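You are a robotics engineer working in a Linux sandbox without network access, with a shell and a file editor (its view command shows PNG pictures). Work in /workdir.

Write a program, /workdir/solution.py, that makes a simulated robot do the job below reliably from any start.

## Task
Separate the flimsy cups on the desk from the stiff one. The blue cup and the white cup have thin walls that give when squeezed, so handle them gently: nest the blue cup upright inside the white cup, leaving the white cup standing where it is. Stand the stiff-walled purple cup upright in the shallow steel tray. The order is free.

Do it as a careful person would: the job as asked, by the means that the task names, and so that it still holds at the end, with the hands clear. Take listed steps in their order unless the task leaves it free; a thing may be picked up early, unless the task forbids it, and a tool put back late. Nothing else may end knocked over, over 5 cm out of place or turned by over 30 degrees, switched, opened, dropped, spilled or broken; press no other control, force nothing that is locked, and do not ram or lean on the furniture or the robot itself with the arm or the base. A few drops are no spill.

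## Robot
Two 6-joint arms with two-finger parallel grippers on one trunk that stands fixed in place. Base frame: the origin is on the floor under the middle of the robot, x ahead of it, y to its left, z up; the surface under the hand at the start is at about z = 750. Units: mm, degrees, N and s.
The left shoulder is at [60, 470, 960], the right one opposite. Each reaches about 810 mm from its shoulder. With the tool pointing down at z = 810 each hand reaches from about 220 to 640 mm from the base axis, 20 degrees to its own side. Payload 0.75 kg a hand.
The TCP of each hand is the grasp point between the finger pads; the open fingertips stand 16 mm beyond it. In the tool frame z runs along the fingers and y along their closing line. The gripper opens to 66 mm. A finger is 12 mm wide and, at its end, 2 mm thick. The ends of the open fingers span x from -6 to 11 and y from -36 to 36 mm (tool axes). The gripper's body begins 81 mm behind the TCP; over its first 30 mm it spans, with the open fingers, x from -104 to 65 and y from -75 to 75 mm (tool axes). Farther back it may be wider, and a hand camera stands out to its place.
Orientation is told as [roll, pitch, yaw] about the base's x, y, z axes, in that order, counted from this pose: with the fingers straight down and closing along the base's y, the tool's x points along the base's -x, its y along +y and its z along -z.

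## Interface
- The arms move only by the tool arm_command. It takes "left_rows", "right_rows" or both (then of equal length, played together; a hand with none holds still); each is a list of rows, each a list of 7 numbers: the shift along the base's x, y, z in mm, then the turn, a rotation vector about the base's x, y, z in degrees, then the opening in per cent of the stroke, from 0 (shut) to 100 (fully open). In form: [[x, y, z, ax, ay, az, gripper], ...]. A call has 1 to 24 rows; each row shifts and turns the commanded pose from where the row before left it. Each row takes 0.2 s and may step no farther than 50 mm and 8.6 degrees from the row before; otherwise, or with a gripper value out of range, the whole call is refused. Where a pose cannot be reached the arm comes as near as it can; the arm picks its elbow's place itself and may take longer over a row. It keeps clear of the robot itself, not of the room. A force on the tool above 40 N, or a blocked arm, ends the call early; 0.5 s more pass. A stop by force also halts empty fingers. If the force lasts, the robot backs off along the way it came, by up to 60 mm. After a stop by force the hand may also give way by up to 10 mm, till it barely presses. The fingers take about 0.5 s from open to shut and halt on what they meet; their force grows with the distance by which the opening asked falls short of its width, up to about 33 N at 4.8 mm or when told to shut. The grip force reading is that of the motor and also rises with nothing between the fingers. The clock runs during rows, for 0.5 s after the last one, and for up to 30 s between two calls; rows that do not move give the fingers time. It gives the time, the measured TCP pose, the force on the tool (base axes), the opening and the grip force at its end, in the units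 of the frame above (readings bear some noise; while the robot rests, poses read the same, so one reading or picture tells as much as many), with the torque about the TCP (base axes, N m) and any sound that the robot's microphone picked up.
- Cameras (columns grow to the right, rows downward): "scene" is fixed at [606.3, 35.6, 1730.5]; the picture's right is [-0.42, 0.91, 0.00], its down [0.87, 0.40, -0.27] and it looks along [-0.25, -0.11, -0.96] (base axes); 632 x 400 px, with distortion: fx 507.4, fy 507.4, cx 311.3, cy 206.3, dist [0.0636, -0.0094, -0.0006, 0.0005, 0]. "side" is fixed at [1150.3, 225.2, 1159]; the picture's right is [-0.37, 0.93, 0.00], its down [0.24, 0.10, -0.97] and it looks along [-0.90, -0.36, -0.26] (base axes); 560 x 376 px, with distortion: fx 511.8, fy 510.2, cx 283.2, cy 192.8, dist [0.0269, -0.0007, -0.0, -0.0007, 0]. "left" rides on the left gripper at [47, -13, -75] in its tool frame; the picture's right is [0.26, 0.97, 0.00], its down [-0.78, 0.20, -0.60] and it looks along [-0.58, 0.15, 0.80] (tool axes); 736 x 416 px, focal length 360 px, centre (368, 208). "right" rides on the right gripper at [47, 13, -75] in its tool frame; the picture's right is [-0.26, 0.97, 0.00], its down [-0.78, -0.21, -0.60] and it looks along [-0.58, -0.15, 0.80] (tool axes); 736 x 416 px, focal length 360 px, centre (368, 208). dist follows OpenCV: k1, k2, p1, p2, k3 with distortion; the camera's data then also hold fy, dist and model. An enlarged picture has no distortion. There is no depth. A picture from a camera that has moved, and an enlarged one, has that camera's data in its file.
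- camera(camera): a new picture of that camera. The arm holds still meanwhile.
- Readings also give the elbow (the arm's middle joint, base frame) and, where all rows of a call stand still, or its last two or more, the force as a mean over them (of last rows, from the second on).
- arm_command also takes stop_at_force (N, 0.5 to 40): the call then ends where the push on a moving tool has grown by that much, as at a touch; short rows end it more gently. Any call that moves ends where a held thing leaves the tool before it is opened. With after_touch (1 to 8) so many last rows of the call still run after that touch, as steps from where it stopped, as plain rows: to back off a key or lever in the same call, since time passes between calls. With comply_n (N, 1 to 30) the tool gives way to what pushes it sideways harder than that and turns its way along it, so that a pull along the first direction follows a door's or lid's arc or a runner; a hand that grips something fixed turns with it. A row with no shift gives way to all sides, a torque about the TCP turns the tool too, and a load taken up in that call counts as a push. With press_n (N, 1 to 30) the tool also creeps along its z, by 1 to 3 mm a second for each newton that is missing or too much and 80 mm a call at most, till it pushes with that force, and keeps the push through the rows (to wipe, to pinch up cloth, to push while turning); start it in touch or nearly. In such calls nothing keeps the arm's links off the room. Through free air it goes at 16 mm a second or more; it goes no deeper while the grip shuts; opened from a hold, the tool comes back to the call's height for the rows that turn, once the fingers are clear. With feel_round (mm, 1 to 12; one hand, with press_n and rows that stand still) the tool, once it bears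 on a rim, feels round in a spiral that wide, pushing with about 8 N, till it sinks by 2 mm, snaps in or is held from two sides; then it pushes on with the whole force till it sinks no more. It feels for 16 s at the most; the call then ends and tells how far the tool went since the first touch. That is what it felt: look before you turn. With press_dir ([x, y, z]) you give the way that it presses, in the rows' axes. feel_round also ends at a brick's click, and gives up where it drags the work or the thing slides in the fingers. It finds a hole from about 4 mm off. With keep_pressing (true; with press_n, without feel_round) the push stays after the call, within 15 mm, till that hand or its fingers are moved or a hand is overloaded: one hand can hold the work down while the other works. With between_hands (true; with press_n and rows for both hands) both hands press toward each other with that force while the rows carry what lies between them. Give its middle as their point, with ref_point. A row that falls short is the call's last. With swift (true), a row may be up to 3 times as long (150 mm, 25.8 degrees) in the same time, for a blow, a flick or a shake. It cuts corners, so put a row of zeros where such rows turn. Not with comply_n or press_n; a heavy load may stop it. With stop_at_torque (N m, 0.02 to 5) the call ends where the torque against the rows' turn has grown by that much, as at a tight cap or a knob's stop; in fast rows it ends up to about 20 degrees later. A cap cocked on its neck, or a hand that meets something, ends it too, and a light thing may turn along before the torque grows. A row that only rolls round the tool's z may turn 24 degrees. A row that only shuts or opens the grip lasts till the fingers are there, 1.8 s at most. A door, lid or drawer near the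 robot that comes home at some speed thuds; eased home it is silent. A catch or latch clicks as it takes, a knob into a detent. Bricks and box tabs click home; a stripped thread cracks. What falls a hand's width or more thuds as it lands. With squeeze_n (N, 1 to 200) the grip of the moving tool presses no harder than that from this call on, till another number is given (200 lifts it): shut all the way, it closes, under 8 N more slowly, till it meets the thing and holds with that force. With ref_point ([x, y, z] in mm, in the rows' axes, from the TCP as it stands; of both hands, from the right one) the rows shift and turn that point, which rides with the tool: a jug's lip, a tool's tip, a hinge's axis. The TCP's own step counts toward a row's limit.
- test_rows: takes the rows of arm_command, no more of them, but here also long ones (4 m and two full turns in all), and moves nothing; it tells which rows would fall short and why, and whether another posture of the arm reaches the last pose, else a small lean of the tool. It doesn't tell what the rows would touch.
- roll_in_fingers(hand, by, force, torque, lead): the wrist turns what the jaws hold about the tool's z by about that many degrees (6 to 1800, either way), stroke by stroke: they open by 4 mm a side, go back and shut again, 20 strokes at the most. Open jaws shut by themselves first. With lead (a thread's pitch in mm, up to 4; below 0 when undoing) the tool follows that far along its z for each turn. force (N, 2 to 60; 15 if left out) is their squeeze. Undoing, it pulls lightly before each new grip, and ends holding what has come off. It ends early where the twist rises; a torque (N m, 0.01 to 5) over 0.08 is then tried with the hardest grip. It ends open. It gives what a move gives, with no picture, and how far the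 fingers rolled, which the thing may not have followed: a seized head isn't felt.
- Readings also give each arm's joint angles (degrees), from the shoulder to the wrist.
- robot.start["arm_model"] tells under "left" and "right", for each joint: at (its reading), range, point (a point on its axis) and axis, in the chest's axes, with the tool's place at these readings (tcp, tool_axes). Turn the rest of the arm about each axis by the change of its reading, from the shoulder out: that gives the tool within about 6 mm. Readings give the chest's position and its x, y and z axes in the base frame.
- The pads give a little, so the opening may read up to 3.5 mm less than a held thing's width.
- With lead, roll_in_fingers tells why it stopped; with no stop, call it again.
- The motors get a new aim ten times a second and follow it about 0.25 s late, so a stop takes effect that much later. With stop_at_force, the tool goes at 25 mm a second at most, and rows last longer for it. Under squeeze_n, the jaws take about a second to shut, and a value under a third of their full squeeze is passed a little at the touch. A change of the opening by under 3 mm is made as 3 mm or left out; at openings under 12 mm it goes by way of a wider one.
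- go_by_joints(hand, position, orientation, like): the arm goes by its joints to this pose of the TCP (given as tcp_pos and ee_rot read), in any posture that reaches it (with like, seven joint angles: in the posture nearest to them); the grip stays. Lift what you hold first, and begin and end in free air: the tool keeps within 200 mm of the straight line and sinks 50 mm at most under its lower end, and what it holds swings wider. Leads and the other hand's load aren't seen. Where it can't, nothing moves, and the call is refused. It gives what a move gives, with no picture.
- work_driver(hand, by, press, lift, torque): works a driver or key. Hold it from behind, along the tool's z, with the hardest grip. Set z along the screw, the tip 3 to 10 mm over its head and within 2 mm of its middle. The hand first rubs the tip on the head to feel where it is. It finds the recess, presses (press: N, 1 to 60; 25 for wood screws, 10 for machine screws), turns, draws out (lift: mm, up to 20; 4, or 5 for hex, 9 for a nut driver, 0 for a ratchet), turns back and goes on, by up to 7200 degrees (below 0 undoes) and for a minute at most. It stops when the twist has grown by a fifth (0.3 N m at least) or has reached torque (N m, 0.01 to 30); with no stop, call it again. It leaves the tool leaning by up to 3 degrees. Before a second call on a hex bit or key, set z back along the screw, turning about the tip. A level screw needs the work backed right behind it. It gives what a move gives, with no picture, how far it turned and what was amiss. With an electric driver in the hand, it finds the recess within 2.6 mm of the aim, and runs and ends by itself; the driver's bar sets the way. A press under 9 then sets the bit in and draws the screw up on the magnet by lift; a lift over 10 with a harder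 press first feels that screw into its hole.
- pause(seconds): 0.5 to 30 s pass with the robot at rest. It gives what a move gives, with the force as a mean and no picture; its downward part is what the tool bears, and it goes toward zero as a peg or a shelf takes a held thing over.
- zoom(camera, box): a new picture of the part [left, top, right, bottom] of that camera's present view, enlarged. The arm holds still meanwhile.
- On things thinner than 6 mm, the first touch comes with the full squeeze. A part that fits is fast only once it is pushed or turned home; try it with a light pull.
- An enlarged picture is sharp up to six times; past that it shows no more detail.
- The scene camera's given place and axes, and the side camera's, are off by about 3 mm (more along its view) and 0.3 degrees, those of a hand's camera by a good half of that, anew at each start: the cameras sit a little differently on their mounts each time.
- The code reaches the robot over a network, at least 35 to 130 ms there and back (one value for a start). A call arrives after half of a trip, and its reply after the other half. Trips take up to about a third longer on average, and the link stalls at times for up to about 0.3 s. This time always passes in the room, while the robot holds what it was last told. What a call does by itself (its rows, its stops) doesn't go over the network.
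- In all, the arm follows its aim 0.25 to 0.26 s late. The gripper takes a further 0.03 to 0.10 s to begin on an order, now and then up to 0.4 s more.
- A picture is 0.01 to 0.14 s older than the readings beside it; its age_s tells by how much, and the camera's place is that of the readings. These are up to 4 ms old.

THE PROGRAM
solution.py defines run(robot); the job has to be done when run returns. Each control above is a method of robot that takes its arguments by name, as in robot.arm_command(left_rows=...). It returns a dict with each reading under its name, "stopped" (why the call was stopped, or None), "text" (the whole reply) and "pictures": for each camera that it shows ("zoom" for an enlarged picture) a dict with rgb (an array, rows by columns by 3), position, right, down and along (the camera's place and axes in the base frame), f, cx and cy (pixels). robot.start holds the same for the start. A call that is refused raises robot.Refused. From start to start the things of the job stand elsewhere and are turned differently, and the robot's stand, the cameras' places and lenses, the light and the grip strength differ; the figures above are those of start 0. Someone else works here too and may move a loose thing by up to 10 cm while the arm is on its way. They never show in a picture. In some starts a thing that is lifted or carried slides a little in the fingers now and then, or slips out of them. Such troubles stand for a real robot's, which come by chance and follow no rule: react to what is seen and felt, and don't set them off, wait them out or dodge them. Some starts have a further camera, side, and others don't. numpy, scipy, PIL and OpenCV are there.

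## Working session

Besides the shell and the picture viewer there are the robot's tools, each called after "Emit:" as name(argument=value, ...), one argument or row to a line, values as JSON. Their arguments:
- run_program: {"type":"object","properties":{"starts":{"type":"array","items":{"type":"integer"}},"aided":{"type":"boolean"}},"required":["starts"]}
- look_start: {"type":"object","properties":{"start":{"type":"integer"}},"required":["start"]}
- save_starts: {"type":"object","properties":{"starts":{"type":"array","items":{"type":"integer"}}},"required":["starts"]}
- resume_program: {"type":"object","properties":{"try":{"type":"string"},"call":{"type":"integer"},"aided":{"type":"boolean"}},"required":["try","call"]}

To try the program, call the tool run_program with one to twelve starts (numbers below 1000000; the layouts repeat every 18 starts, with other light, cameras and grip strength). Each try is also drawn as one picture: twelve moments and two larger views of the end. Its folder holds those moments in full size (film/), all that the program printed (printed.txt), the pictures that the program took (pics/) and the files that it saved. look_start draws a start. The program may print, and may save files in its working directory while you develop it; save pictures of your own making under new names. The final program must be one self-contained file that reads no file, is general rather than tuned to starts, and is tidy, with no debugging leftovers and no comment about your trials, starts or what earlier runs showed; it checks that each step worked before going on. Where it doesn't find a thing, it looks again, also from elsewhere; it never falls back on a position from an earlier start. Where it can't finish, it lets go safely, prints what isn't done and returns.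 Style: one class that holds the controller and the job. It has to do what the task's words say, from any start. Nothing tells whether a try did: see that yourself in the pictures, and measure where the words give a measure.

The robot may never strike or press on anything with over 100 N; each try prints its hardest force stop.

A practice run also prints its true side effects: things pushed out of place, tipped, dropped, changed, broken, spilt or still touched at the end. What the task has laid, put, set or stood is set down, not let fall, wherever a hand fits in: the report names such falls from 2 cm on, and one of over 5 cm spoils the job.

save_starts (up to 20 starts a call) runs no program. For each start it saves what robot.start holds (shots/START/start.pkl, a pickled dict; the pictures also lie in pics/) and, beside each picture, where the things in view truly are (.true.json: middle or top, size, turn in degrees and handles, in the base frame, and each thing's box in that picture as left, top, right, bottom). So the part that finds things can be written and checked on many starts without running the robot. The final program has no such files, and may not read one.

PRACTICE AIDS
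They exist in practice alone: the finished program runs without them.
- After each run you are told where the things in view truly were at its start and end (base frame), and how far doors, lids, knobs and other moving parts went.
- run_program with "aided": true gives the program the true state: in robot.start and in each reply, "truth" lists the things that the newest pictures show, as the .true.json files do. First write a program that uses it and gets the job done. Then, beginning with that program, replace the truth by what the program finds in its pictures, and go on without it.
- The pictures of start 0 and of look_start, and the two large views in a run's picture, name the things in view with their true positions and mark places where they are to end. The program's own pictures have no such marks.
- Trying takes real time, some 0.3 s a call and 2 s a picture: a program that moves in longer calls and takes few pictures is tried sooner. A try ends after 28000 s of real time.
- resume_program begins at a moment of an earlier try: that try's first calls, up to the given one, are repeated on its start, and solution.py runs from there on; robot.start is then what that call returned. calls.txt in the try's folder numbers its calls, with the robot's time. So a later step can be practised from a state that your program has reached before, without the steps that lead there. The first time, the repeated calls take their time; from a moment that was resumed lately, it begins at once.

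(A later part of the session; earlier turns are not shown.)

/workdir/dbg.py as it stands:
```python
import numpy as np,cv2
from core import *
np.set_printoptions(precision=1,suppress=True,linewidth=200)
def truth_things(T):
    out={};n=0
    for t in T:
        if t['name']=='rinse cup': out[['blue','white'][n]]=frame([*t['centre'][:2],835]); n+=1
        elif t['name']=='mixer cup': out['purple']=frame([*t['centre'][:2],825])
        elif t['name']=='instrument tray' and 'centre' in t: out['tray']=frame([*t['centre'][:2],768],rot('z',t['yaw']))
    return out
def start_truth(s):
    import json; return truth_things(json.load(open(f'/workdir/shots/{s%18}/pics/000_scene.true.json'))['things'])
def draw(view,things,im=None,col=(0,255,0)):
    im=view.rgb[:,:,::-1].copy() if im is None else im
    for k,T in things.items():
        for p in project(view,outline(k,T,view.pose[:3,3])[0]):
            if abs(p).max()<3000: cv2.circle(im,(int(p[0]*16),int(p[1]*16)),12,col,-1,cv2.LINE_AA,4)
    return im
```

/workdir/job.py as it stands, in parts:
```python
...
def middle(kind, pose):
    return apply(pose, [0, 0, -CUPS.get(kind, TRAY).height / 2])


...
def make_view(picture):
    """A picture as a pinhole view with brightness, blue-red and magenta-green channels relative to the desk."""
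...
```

Emit:
run_program(
  starts=[18,19,21,22,24,26,27,29,32,33,34,35],
  aided=true,
)

```text
start 18: the program ran to its end; ended at 102 s after 75 calls; force stops 0; side effects: none; picture: runs/010_start18/film.png
truly, at the start (base frame, mm): rinse cup middle [615.0, -190.0, 793.0], turned -94.0 degrees; rinse cup middle [660.0, -66.0, 793.0], turned -11.0 degrees; mixer cup middle [506.0, 150.0, 788.0], turned -122.0 degrees; instrument tray top [377.0, -67.0, 753.0], turned 92.0 degrees; instrument tray middle [377.0, -67.0, 759.0], turned 92.0 degrees; treatment plan sheet middle [533.0, -451.0, 750.0], its own corners [[398.0, -573.0, 750.0], [603.0, -618.0, 751.0], [667.0, -329.0, 751.0], [462.0, -283.0, 750.0]], 100% lying open
truly, at the end (base frame, mm): rinse cup middle [661.0, -66.0, 826.0], turned -78.0 degrees; rinse cup middle [661.0, -66.0, 793.0], turned -11.0 degrees; mixer cup middle [374.0, -69.0, 792.0], turned -133.0 degrees; instrument tray top [377.0, -67.0, 753.0], turned 92.0 degrees
truly, parts that move: desk phone zero key slides from 0 (shut) to 2 (open) mm: -0 at the start, -0 to -0 on the way, -0 at the end; desk phone nine key slides from 0 (shut) to 2 (open) mm: -0 at the start, -0 to -0 on the way, -0 at the end

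start 19: the program ran to its end; ended at 100 s after 75 calls; force stops 0; side effects: none; picture: runs/010_start19/film.png
truly, at the start (base frame, mm): rinse cup middle [487.0, -184.0, 793.0], turned -101.0 degrees; rinse cup middle [503.0, -33.0, 793.0], turned 30.0 degrees; mixer cup middle [549.0, 83.0, 788.0], turned -4.0 degrees; instrument tray top [358.0, 65.0, 753.0], turned 95.0 degrees; instrument tray middle [358.0, 65.0, 759.0], turned 95.0 degrees; treatment plan sheet middle [547.0, -496.0, 750.0], its own corners [[416.0, -623.0, 750.0], [622.0, -662.0, 751.0], [678.0, -370.0, 751.0], [472.0, -331.0, 750.0]], 100% lying open
truly, at the end (base frame, mm): rinse cup middle [504.0, -32.0, 826.0], turned -109.0 degrees; rinse cup middle [504.0, -32.0, 793.0], turned 30.0 degrees; mixer cup middle [360.0, 62.0, 792.0], turned -15.0 degrees; instrument tray top [358.0, 65.0, 753.0], turned 95.0 degrees; sweet jar middle [622.0, 588.0, 936.0], turned -91.0 degrees
truly, parts that move: desk phone zero key slides from 0 (shut) to 2 (open) mm: -0 at the start, -0 to -0 on the way, -0 at the end; desk phone nine key slides from 0 (shut) to 2 (open) mm: -0 at the start, -0 to -0 on the way, -0 at the end

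start 21: the program ran to its end; ended at 101 s after 79 calls; force stops 0; side effects: none; picture: runs/010_start21/film.png
truly, at the start (base frame, mm): rinse cup middle [446.0, -144.0, 793.0], turned 85.0 degrees; rinse cup middle [580.0, -59.0, 793.0], turned 80.0 degrees; mixer cup middle [559.0, 100.0, 788.0], turned -107.0 degrees; instrument tray top [357.0, 59.0, 753.0], turned 81.0 degrees; instrument tray middle [357.0, 59.0, 759.0], turned 81.0 degrees; treatment plan sheet middle [590.0, -351.0, 750.0], its own corners [[473.0, -490.0, 750.0], [682.0, -508.0, 751.0], [706.0, -212.0, 751.0], [497.0, -194.0, 750.0]], 100% lying open; pen middle [707.0, 222.0, 755.0], turned -20.0 degrees; desk phone zero key middle [646.0, 449.0, 781.0], slid to -0.0 (shut 0.0, open 2.0)
truly, at the end (base frame, mm): rinse cup middle [579.0, -61.0, 825.0], turned 107.0 degrees; rinse cup middle [579.0, -61.0, 793.0], turned 79.0 degrees; mixer cup middle [360.0, 58.0, 792.0], turned -134.0 degrees; instrument tray top [357.0, 59.0, 753.0], turned 81.0 degrees
truly, parts that move: desk phone zero key slides from 0 (shut) to 2 (open) mm: -0 at the start, -0 to -0 on the way, -0 at the end; desk phone nine key slides from 0 (shut) to 2 (open) mm: -0 at the start, -0 to -0 on the way, -0 at the end

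start 22: the program ran to its end; ended at 100 s after 73 calls; force stops 0; side effects: none; picture: runs/010_start22/film.png
truly, at the start (base frame, mm): rinse cup middle [469.0, -115.0, 793.0], turned 21.0 degrees; rinse cup middle [631.0, 109.0, 793.0], turned 11.0 degrees; mixer cup middle [526.0, 254.0, 788.0], turned 159.0 degrees; instrument tray top [427.0, 76.0, 753.0], turned -84.0 degrees; instrument tray middle [427.0, 76.0, 759.0], turned -84.0 degrees
truly, at the end (base frame, mm): rinse cup middle [622.0, 114.0, 826.0], turned 65.0 degrees; rinse cup middle [622.0, 114.0, 793.0], turned 18.0 degrees; mixer cup middle [429.0, 79.0, 792.0], turned 154.0 degrees; instrument tray top [427.0, 76.0, 753.0], turned -84.0 degrees
truly, parts that move: desk phone zero key slides from 0 (shut) to 2 (open) mm: -0 at the start, -0 to -0 on the way, -0 at the end; desk phone nine key slides from 0 (shut) to 2 (open) mm: -0 at the start, -0 to -0 on the way, -0 at the end

start 24: the program ran to its end; ended at 99 s after 73 calls; force stops 0; side effects: none; picture: runs/010_start24/film.png
truly, at the start (base frame, mm): rinse cup middle [673.0, -156.0, 793.0], turned 163.0 degrees; rinse cup middle [519.0, -176.0, 793.0], turned -83.0 degrees; mixer cup middle [514.0, 263.0, 788.0], turned -102.0 degrees; instrument tray top [357.0, 90.0, 753.0], turned -76.0 degrees; instrument tray middle [357.0, 90.0, 759.0], turned -76.0 degrees; safety glasses middle [531.0, -721.0, 770.0], turned 114.0 degrees
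truly, at the end (base frame, mm): rinse cup middle [518.0, -176.0, 827.0], turned 152.0 degrees; rinse cup middle [518.0, -176.0, 793.0], turned -87.0 degrees; mixer cup middle [358.0, 85.0, 792.0], turned -121.0 degrees; instrument tray top [357.0, 90.0, 753.0], turned -76.0 degrees; sweet jar middle [595.0, 636.0, 936.0], turned -86.0 degrees
truly, parts that move: desk phone zero key slides from 0 (shut) to 2 (open) mm: -0 at the start, -0 to -0 on the way, -0 at the end; desk phone nine key slides from 0 (shut) to 2 (open) mm: -0 at the start, -0 to -0 on the way, -0 at the end; cove light switch turns from -9 (shut) to 9 (open) degrees: 9 at the start, 9 to 9 on the way, 9 at the end; wall spot switch turns from -9 (shut) to 9 (open) degrees: 9 at the start, 9 to 9 on the way, 9 at the end; shelf light switch turns from -9 (shut) to 9 (open) degrees: 9 at the start, 9 to 9 on the way, 9 at the end

start 26: the program ran to its end; ended at 97 s after 73 calls; force stops 0; side effects: none; picture: runs/010_start26/film.png
truly, at the start (base frame, mm): rinse cup middle [451.0, -209.0, 793.0], turned -42.0 degrees; rinse cup middle [675.0, -163.0, 793.0], turned -95.0 degrees; mixer cup middle [561.0, 223.0, 788.0], turned -28.0 degrees; instrument tray top [512.0, 79.0, 753.0], turned 179.0 degrees; instrument tray middle [512.0, 79.0, 759.0], turned 179.0 degrees
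truly, at the end (base frame, mm): rinse cup middle [675.0, -164.0, 825.0], turned -99.0 degrees; rinse cup middle [676.0, -164.0, 793.0], turned -95.0 degrees; mixer cup middle [516.0, 75.0, 792.0], turned -38.0 degrees; instrument tray top [512.0, 79.0, 753.0], turned 179.0 degrees
truly, parts that move: desk phone zero key slides from 0 (shut) to 2 (open) mm: -0 at the start, -0 to -0 on the way, -0 at the end; desk phone nine key slides from 0 (shut) to 2 (open) mm: -0 at the start, -0 to -0 on the way, -0 at the end; wall spot switch turns from -9 (shut) to 9 (open) degrees: 9 at the start, 9 to 9 on the way, 9 at the end

start 27: the program ran to its end; ended at 99 s after 78 calls; force stops 0; side effects: none; picture: runs/010_start27/film.png
truly, at the start (base frame, mm): rinse cup middle [560.0, 18.0, 793.0], turned 7.0 degrees; rinse cup middle [576.0, 162.0, 793.0], turned 3.0 degrees; mixer cup middle [412.0, 391.0, 788.0], turned -175.0 degrees; instrument tray top [351.0, 142.0, 753.0], turned 85.0 degrees; safety glasses middle [508.0, -632.0, 770.0], turned 113.0 degrees; instrument tray middle [351.0, 142.0, 759.0], turned 85.0 degrees; treatment plan sheet middle [587.0, -363.0, 750.0], its own corners [[464.0, -497.0, 750.0], [673.0, -523.0, 751.0], [709.0, -229.0, 751.0], [501.0, -203.0, 750.0]], 100% lying open
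truly, at the end (base frame, mm): rinse cup middle [575.0, 160.0, 827.0], turned 22.0 degrees; rinse cup middle [575.0, 160.0, 793.0], turned -2.0 degrees; mixer cup middle [352.0, 140.0, 792.0], turned 154.0 degrees; instrument tray top [351.0, 142.0, 753.0], turned 85.0 degrees; instrument tray middle [351.0, 142.0, 759.0], turned 85.0 degrees
truly, parts that move: desk phone zero key slides from 0 (shut) to 2 (open) mm: -0 at the start, -0 to -0 on the way, -0 at the end; desk phone nine key slides from 0 (shut) to 2 (open) mm: -0 at the start, -0 to -0 on the way, -0 at the end; cove light switch turns from -9 (shut) to 9 (open) degrees: 9 at the start, 9 to 9 on the way, 9 at the end; wall spot switch turns from -9 (shut) to 9 (open) degrees: 9 at the start, 9 to 9 on the way, 9 at the end

start 29: the program ran to its end; ended at 99 s after 71 calls; force stops 0; side effects: none; picture: runs/010_start29/film.png
truly, at the start (base frame, mm): rinse cup middle [684.0, -175.0, 793.0], turned -109.0 degrees; rinse cup middle [431.0, -122.0, 793.0], turned 157.0 degrees; mixer cup middle [606.0, 145.0, 788.0], turned -47.0 degrees; instrument tray top [380.0, 82.0, 753.0], turned -90.0 degrees; instrument tray middle [380.0, 82.0, 759.0], turned -90.0 degrees; safety glasses middle [511.0, -674.0, 770.0], turned 112.0 degrees; desk phone zero key middle [691.0, 391.0, 781.0], slid to -0.0 (shut 0.0, open 2.0); pen middle [741.0, 150.0, 755.0], turned -23.0 degrees
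truly, at the end (base frame, mm): rinse cup middle [430.0, -121.0, 825.0], turned -99.0 degrees; rinse cup middle [430.0, -121.0, 793.0], turned 157.0 degrees; mixer cup middle [379.0, 83.0, 792.0], turned -62.0 degrees; instrument tray top [380.0, 82.0, 753.0], turned -90.0 degrees
truly, parts that move: desk phone zero key slides from 0 (shut) to 2 (open) mm: -0 at the start, -0 to -0 on the way, -0 at the end; desk phone nine key slides from 0 (shut) to 2 (open) mm: -0 at the start, -0 to -0 on the way, -0 at the end; cove light switch turns from -9 (shut) to 9 (open) degrees: 9 at the start, 9 to 9 on the way, 9 at the end

start 32: the program ran to its end; ended at 101 s after 76 calls; force stops 0; side effects: none; picture: runs/010_start32/film.png
truly, at the start (base frame, mm): rinse cup middle [628.0, -171.0, 793.0], turned -115.0 degrees; rinse cup middle [521.0, -154.0, 793.0], turned -114.0 degrees; mixer cup middle [411.0, 229.0, 788.0], turned -114.0 degrees; instrument tray top [383.0, -8.0, 753.0], turned -88.0 degrees; instrument tray middle [383.0, -8.0, 759.0], turned -88.0 degrees
truly, at the end (base frame, mm): rinse cup middle [520.0, -153.0, 826.0], turned -100.0 degrees; rinse cup middle [520.0, -153.0, 793.0], turned -110.0 degrees; mixer cup middle [386.0, -8.0, 792.0], turned -143.0 degrees; instrument tray top [383.0, -8.0, 753.0], turned -88.0 degrees
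truly, parts that move: desk phone zero key slides from 0 (shut) to 2 (open) mm: -0 at the start, -0 to -0 on the way, -0 at the end; desk phone nine key slides from 0 (shut) to 2 (open) mm: -0 at the start, -0 to -0 on the way, -0 at the end

start 33: the program ran to its end; ended at 99 s after 74 calls; force stops 0; side effects: none; picture: runs/010_start33/film.png
truly, at the start (base frame, mm): rinse cup middle [616.0, -133.0, 793.0], turned -177.0 degrees; rinse cup middle [608.0, -29.0, 793.0], turned -64.0 degrees; mixer cup middle [598.0, 145.0, 788.0], turned -90.0 degrees; instrument tray top [422.0, 87.0, 753.0], turned -142.0 degrees; safety glasses middle [493.0, -688.0, 770.0], turned 111.0 degrees; instrument tray middle [422.0, 87.0, 759.0], turned -142.0 degrees
truly, at the end (base frame, mm): rinse cup middle [605.0, -26.0, 825.0], turned -164.0 degrees; rinse cup middle [604.0, -26.0, 793.0], turned -58.0 degrees; mixer cup middle [424.0, 89.0, 792.0], turned -101.0 degrees; instrument tray top [422.0, 87.0, 753.0], turned -142.0 degrees
truly, parts that move: desk phone zero key slides from 0 (shut) to 2 (open) mm: -0 at the start, -0 to -0 on the way, -0 at the end; desk phone nine key slides from 0 (shut) to 2 (open) mm: -0 at the start, -0 to -0 on the way, -0 at the end; cove light switch turns from -9 (shut) to 9 (open) degrees: 9 at the start, 9 to 9 on the way, 9 at the end

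start 34: the program ran to its end; ended at 106 s after 71 calls; force stops 0; side effects: none; picture: runs/010_start34/film.png
truly, at the start (base frame, mm): rinse cup middle [436.0, -236.0, 793.0], turned 135.0 degrees; rinse cup middle [651.0, -111.0, 793.0], turned 48.0 degrees; mixer cup middle [574.0, 147.0, 788.0], turned 25.0 degrees; instrument tray top [380.0, -66.0, 753.0], turned 88.0 degrees; instrument tray middle [380.0, -66.0, 759.0], turned 88.0 degrees
truly, at the end (base frame, mm): rinse cup middle [651.0, -111.0, 826.0], turned 86.0 degrees; rinse cup middle [651.0, -111.0, 793.0], turned 48.0 degrees; mixer cup middle [381.0, -69.0, 792.0], turned -5.0 degrees; instrument tray top [380.0, -66.0, 753.0], turned 88.0 degrees
truly, parts that move: desk phone zero key slides from 0 (shut) to 2 (open) mm: -0 at the start, -0 to -0 on the way, -0 at the end; desk phone nine key slides from 0 (shut) to 2 (open) mm: -0 at the start, -0 to -0 on the way, -0 at the end; cove light switch turns from -9 (shut) to 9 (open) degrees: 9 at the start, 9 to 9 on the way, 9 at the end

start 35: the program ran to its end; ended at 96 s after 69 calls; force stops 0; side effects: none; picture: runs/010_start35/film.png
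truly, at the start (base frame, mm): rinse cup middle [497.0, -181.0, 793.0], turned 129.0 degrees; rinse cup middle [657.0, -216.0, 793.0], turned 82.0 degrees; mixer cup middle [629.0, 135.0, 788.0], turned -155.0 degrees; instrument tray top [386.0, 93.0, 753.0], turned -157.0 degrees; instrument tray middle [386.0, 93.0, 759.0], turned -157.0 degrees
truly, at the end (base frame, mm): rinse cup middle [660.0, -218.0, 826.0], turned 110.0 degrees; rinse cup middle [660.0, -218.0, 793.0], turned 82.0 degrees; mixer cup middle [387.0, 93.0, 792.0], turned -157.0 degrees; instrument tray top [386.0, 93.0, 753.0], turned -157.0 degrees; sweet jar middle [643.0, 567.0, 936.0], turned -93.0 degrees
truly, parts that move: desk phone zero key slides from 0 (shut) to 2 (open) mm: -0 at the start, -0 to -0 on the way, -0 at the end; desk phone nine key slides from 0 (shut) to 2 (open) mm: -0 at the start, -0 to -0 on the way, -0 at the end; cove light switch turns from -9 (shut) to 9 (open) degrees: 9 at the start, 9 to 9 on the way, 9 at the end; wall spot switch turns from -9 (shut) to 9 (open) degrees: 9 at the start, 9 to 9 on the way, 9 at the end; shelf light switch turns from -9 (shut) to 9 (open) degrees: 9 at the start, 9 to 9 on the way, 9 at the end
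```

```bash
cd /workdir && cp job.py job_v1.py && cat > an5.py <<'EOF'
import sys,pickle,glob,re
from dbg import start_truth
from job import *
import job
np.set_printoptions(precision=1,suppress=True,linewidth=220,sign=' ',floatmode='fixed')
def V(r):
    p=dict(r['pic']); p['rgb']=cv2.imdecode(p['rgb'],1); v=make_view(p); v.pose=r['vpose']; v.rgb=p['rgb']; return v
if __name__=='__main__':
  for d in sys.argv[2:]:
    R=pickle.load(open(d+'/log.pkl','rb')); TH=start_truth(int(d.split('start')[1].strip('/'))); k=sys.argv[1]; b={'purple':'tray','blue':'white'}[k]
    W=[(i,r) for i,r in enumerate(R) if r['spread'][5]==0.1 and r['kind']==k and k in r['truth']]
    E=lambda r,P: middle(k,P)-middle(b,r['things'][b])-(np.array(r['truth'][k]['centre'])-middle(b,TH[b]))
    if len(W)<4: print(d,'few'); continue
    print(d[-4:],W[2][0],'arm',E(W[0][1],W[0][1]['pose']),'obs',E(W[2][1],W[2][1]['found']),'%.2f'%W[2][1]['share'],'scene',E(W[3][1],W[3][1]['found']),'%.2f'%W[3][1]['share'],'true',np.array(W[2][1]['truth'][k]['centre'])-middle(b,TH[b]),W[2][1]['truth'][k]['tilt'])
EOF
python3 an5.py blue runs/010_*; python3 an5.py purple runs/010_*; grep -h "jaws . 0" runs/010_*/log.txt | cut -c8-80 | paste - -; grep -h "False\|RAISED\|TEXT\|STOP" runs/010_*/log.txt; sed -n '/blue step/,$p' runs/010_start22/log.txt | tail -36 | cut -c1-200
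```

```text
rt18 23 arm [-3.3 -5.4 -2.1] obs [-0.8  0.6  2.1] 0.83 scene [-1.5 -0.4  1.6] 0.91 true [  0.0   2.0  92.5] 2
rt19 23 arm [ 4.9 -2.5  1.2] obs [-1.5  0.7  1.0] 0.88 scene [ 0.7 -0.0  2.0] 0.53 true [  1.0   1.0  91.5] 0
rt21 23 arm [-1.8 -3.1 -2.9] obs [ 0.1 -0.7  2.0] 0.89 scene [ 0.7  0.9  2.8] 0.83 true [  1.0   0.0  90.5] 2
rt22 23 arm [-9.8  6.0 -8.4] obs [ 1.3 -0.6  0.4] 0.81 scene [-0.1  0.0 -1.2] 0.95 true [  0.0   0.0  92.5] 1
rt24 23 arm [-4.1 -6.3 -8.9] obs [-0.1  0.2  0.1] 0.83 scene [-0.5 -0.6  0.2] 0.68 true [  0.0   0.0  93.5] 1
rt26 23 arm [-3.2  3.8  1.8] obs [ 0.2 -0.5  0.7] 0.85 scene [-0.1 -0.3 -0.4] 0.91 true [  1.0   0.0  91.5] 0
rt27 23 arm [-5.2  6.8 -0.1] obs [-0.4  1.4 -0.7] 0.81 scene [-1.1 -0.3 -1.7] 0.95 true [ 3.0 -1.0 94.5] 1
rt29 23 arm [ 3.3  0.1 -5.7] obs [-0.6 -0.2  1.5] 0.84 scene [-0.5 -1.4  1.5] 0.70 true [  1.0   1.0  91.5] 1
rt32 25 arm [-2.6  0.1 -0.8] obs [-1.3  0.7  1.0] 0.92 scene [-1.1  0.7 -2.8] 0.84 true [ 0.0 -1.0 92.5] 0
rt33 23 arm [-1.5 -2.5 -1.1] obs [ 0.7 -3.3  2.0] 0.90 scene [ 3.1 -2.5  5.6] 0.55 true [-1.0  2.0 87.5] 0
rt34 23 arm [-4.4 -3.1 -1.5] obs [-0.6 -0.2  0.8] 0.89 scene [-1.4 -1.0  0.0] 0.94 true [  0.0   1.0  92.5] 0
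rt35 23 arm [-5.0 -4.0  2.8] obs [ 1.4 -0.9  0.6] 0.93 scene [ 0.6 -2.3 -5.0] 0.89 true [-1.0 -1.0 91.5] 0
rt18 12 arm [ 0.0  1.8  0.4] obs [ 2.9  1.9 -0.6] 0.90 scene [ 1.4  1.3  0.6] 0.53 true [-3.0 -3.0 57.0] 1
rt19 12 arm [-0.9  0.7 -3.8] obs [-0.4  0.2  0.2] 0.78 scene [ 1.7 -0.1  5.1] 0.92 true [  1.0   1.0  52.0] 1
rt21 12 arm [-8.6  4.5 -1.5] obs [ 1.6  3.2 -2.6] 0.89 scene [-4.7  0.4  1.9] 0.95 true [  4.0   1.0  54.0] 1
rt22 12 arm [-7.8  2.1 -0.2] obs [ 3.4  1.0 -2.9] 0.81 scene [-1.4 -1.9  0.7] 0.63 true [  0.0   0.0  54.0] 1
rt24 12 arm [-6.2  9.2 -5.2] obs [ 1.9  1.7 -2.3] 0.84 scene [-2.6  7.0  2.4] 1.00 true [ 0.0 -4.0 53.0] 1
rt26 12 arm [-2.0 -0.1 -1.8] obs [-2.0  0.7  0.2] 0.83 scene [-0.9  0.0  0.4] 0.42 true [ 2.0 -1.0 53.0] 1
rt27 12 arm [-9.8  5.9  0.2] obs [ 3.2  1.9 -1.7] 0.89 scene [-0.1  0.1 -0.3] 1.00 true [  0.0   0.0  54.0] 1
rt29 12 arm [-4.2 -2.3 -1.4] obs [-0.1 -0.9  0.4] 0.82 scene [-0.1 -2.3  3.4] 0.97 true [  0.0   2.0  54.0] 1
rt32 12 arm [ 1.2 -1.9 -3.7] obs [ 3.1  1.4 -1.9] 0.90 scene [-14.5  -8.5   3.2] 0.48 true [  9.0   5.0  54.0] 6
rt33 12 arm [-5.7 -0.2 -3.9] obs [ 0.8  1.1  0.3] 0.88 scene [-0.2 -0.8  0.4] 0.99 true [  0.0   2.0  54.0] 1
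rt34 12 arm [ 4.2 -3.0  0.4] obs [ 1.8  1.2 -1.0] 0.85 scene [-0.3  0.0  0.2] 0.50 true [  1.0   1.0  53.0] 2
rt35 12 arm [-7.2  1.3 10.0] obs [ 0.4  2.3 -1.2] 0.78 scene [-2.5 -0.2 -4.6] 0.99 true [ 0.0 -1.0 55.0] 0
jaws l 0 1.9 19.8 P[505, 147, 788]t0y-124 	jaws r 0 6.2 6.5 B[620, -190, 794]t2y-100 
jaws l 0 4.3 25.0 P[551, 80, 788]t1y-1 	jaws r 0 4.3 6.3 B[489, -180, 793]t1y-105 
jaws l 0 3.3 20.2 P[563, 98, 788]t1y-101 	jaws r 0 5.7 5.5 B[450, -146, 794]t2y79 
jaws l 0 2.0 16.7 P[533, 250, 788]t1y176 	jaws l 0 5.3 6.4 B[468, -121, 795]t6y27 
jaws l 0 3.9 20.4 P[520, 261, 788]t1y-92 	jaws r 0 5.5 4.6 B[674, -154, 796]t7y161 
jaws l 0 4.2 20.5 P[563, 220, 788]t0y-24 	jaws r 0 3.5 13.2 B[452, -207, 794]t2y-46 
jaws l 0 2.2 17.8 P[414, 385, 788]t1y-172 	jaws l 0 3.4 6.3 B[561, 7, 795]t8y12 
jaws l 0 3.3 19.7 P[610, 145, 788]t0y-42 	jaws r 0 5.6 5.4 B[679, -177, 794]t3y-102 
jaws l 0 2.6 20.5 P[407, 226, 788]t1y-119 	jaws r 0 4.6 6.7 B[628, -170, 793]t1y-114 
jaws l 0 2.5 20.4 P[601, 144, 791]t5y-87 	jaws r 0 5.5 7.4 B[620, -132, 793]t1y175 
jaws l 0 1.8 24.6 P[572, 146, 788]t0y22 	jaws r 0 3.5 6.1 B[432, -230, 795]t4y133 
jaws l 0 2.0 20.1 P[629, 135, 788]t1y-155 	jaws r 0 2.9 6.8 B[499, -177, 794]t3y124 
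  54.3   cal r True [-3.1  5.2 -0.7 -0.9 -1.   1.1  1.5 -1.4  4.2]
  54.3   f18 c43 white step [ 0.1  0.3 -0.1  0.1  0.1 -0.1] hits 145 share 0.92 mid [627.3 111.6 792.7] tilt 0.2 
  54.3   cal r True [-3.1  5.7 -0.8 -0.9 -1.1  1.2  1.4 -1.4  4.3]
  60.0 swing c44 l [402.8 -49.1 944.4] err [ -6.2   5.4 -20.7] q [-61  34  77  28  32 -46] op 65.8 
  61.2 move c45 l [402.8 -49.1 894.4] err [ 0.7 -2.9  1.7] q [-61  37  77  34  26 -53] op 65.8 
  61.2   f19 c46 blue step [-5.7  0.1  0.7 -1.5 -0.7 -1.5] hits 97 share 0.95 mid [ 457.4 -119.9  797.6] tilt 1.6 
  61.2   cal l True [-10.2   0.8  -0.    1.4  -0.9   1.6  -2.4  -1.4   1.5]
  62.8 move c47 l [430.4 -71.3 876.1] err [-2.2  2.7 -5.2] q [-60  44  70  32  26 -50] op 65.8 
  62.8   f20 c48 blue step [ 0.3  0.6  0.1 -0.2 -0.2  0.2] hits 103 share 0.98 mid [ 465.3 -112.8  793.3] tilt 0.3 
  62.8   cal l True [-10.1  -0.2  -0.2   1.3  -0.9   1.5  -2.5  -1.1   1.5]
  64.5 move c49 l [483.3 -88.4 867.6] err [-1.3  0.5 -1.8] q [-56  55  50  19  32 -34] op 26.4 
  67.1 move c51 l [483.3 -88.4 835.6] err [-0.6  0.1 -1.9] q [-56  58  51  22  29 -38] op 26.4 
  70.0 jaws l 0 5.3 6.4 B[468, -121, 795]t6y27 
  72.6 move c53 l [483.3 -88.4 942.6] err [-1.3 -1.5 -4.2] q [-56  51  43  15  43 -29] op 5.3 B[469, -123, 901]t6y26 
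  76.8 move c54 l [626.9 142.4 942.6] err [1.3 0.8 7.3] q [-38  42  58  37  44 -62] op 5.3 B[643, 104, 915]t7y65 
  76.8   f21 c55 blue step [10.6 -5.4  8.1 -5.  -4.  -0. ] hits 98 share 0.95 mid [640.2 106.6 914.8] tilt 6.9 
  76.8   f22 c56 blue step [ 7.2 -6.4 -1.1 -3.6 -1.5 -0. ] hits 89 share 0.94 mid [636.8 105.6 905.6] tilt 4.1 
  76.8   WATCH blue [638.7 105.4 915. ] 5.9 grip [-6.2 35.2 -4.2]
  79.9 move c58 l [619.6 145.8 923.8] err [-0.5 -0.8 -1. ] q [-38  45  57  37  48 -59] op 5.3 B[631, 109, 885]t1y65 
  79.9   f23 c59 blue step [ 1.8  0.2  0.8 -0.2 -1.9  0. ] hits 59 share 0.81 mid [628.7 110.3 885.4] tilt 1.7 
  79.9   f24 c60 blue step [ 0.5 -0.1 -0.8 -0.5 -0.9  0. ] hits 38 share 0.95 mid [627.4 110.  883.8] tilt 1.0 B[631, 108, 885]t1y65 
  79.9   WATCH blue [628.4 110.3 885.4] 1.7 grip [-6.5 34.8 -4.6]
  81.6 move c61 l [619.3 145.5 923.4] err [-0.6 -0.3 -0. ] q [-38  45  55  34  50 -56] op 5.3 B[629, 110, 885]t1y65 
  81.6   f25 c62 blue step [ 0.4  1.7 -0.6 -0.2  0.2  0. ] hits 60 share 0.73 mid [627.  112.5 884.7] tilt 0.2 
  81.6   f26 c63 blue step [-0.3  0.2 -0.2 -0.7 -0.1 -0. ] hits 37 share 0.93 mid [626.4 110.9 885.1] tilt 0.5 
  81.6   WATCH blue [626.5 111.3 885.2] 0.2 grip [-6.5 34.2 -4.5]
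  85.1 move c65 l [619.4 144.8 895.5] err [ 1.7  2.  -2.5] q [-38  47  57  37  47 -60] op 5.3 B[632, 111, 855]t0y65 
  85.1   f27 c66 blue step [ 0.5  1.6 -0.7  0.7  0.2  0. ] hits 58 share 0.56 mid [629.9 114.6 854.3] tilt 0.7 
  85.1   f28 c67 blue step [ 1.3 -5.6  0.5 -7.5 -2.  -0. ] hits 84 share 0.97 mid [630.7 107.5 855.5] tilt 7.8 B[632, 111, 854]t0y65 
  85.1   WATCH blue [630.6 111.4 854.2] 2.8 grip [-6.1 34.7 -2.4]
  87.4 move c68 l [619.7 145.3 867.6] err [-2.6  0.8 -1.3] q [-38  50  56  36  48 -58] op 5.3 B[626, 111, 827]t3y65 W[625, 112, 794]t3y18 
  88.8 jaws l 25 16.3 0.0 B[622, 114, 826]t0y65 W[622, 114, 793]t0y18 
  90.6 move c70 l [617.2 145.9 916.2] err [-0.8 -1.  -3.6] q [-38  47  52  32  54 -53] op 16.3 
  90.6   f29 c71 blue step [-7.9  4.9  0.5 -0.1 -0.1  0. ] hits 59 share 0.49 mid [619.5 115.9 826. ] tilt 0.1 
  96.0 swing c72 l [ 271.8  392.9 1093.8] err [-0.9 -1.  21.6] q [-20 -23 102   1 100   0] op 66.0 
  99.6 swing c73 r [ 271.8 -392.9 1093.8] err [ 1.3 -0.7  3.6] q [ 19 -25 107  -1  98  -7] op 66.0 
```

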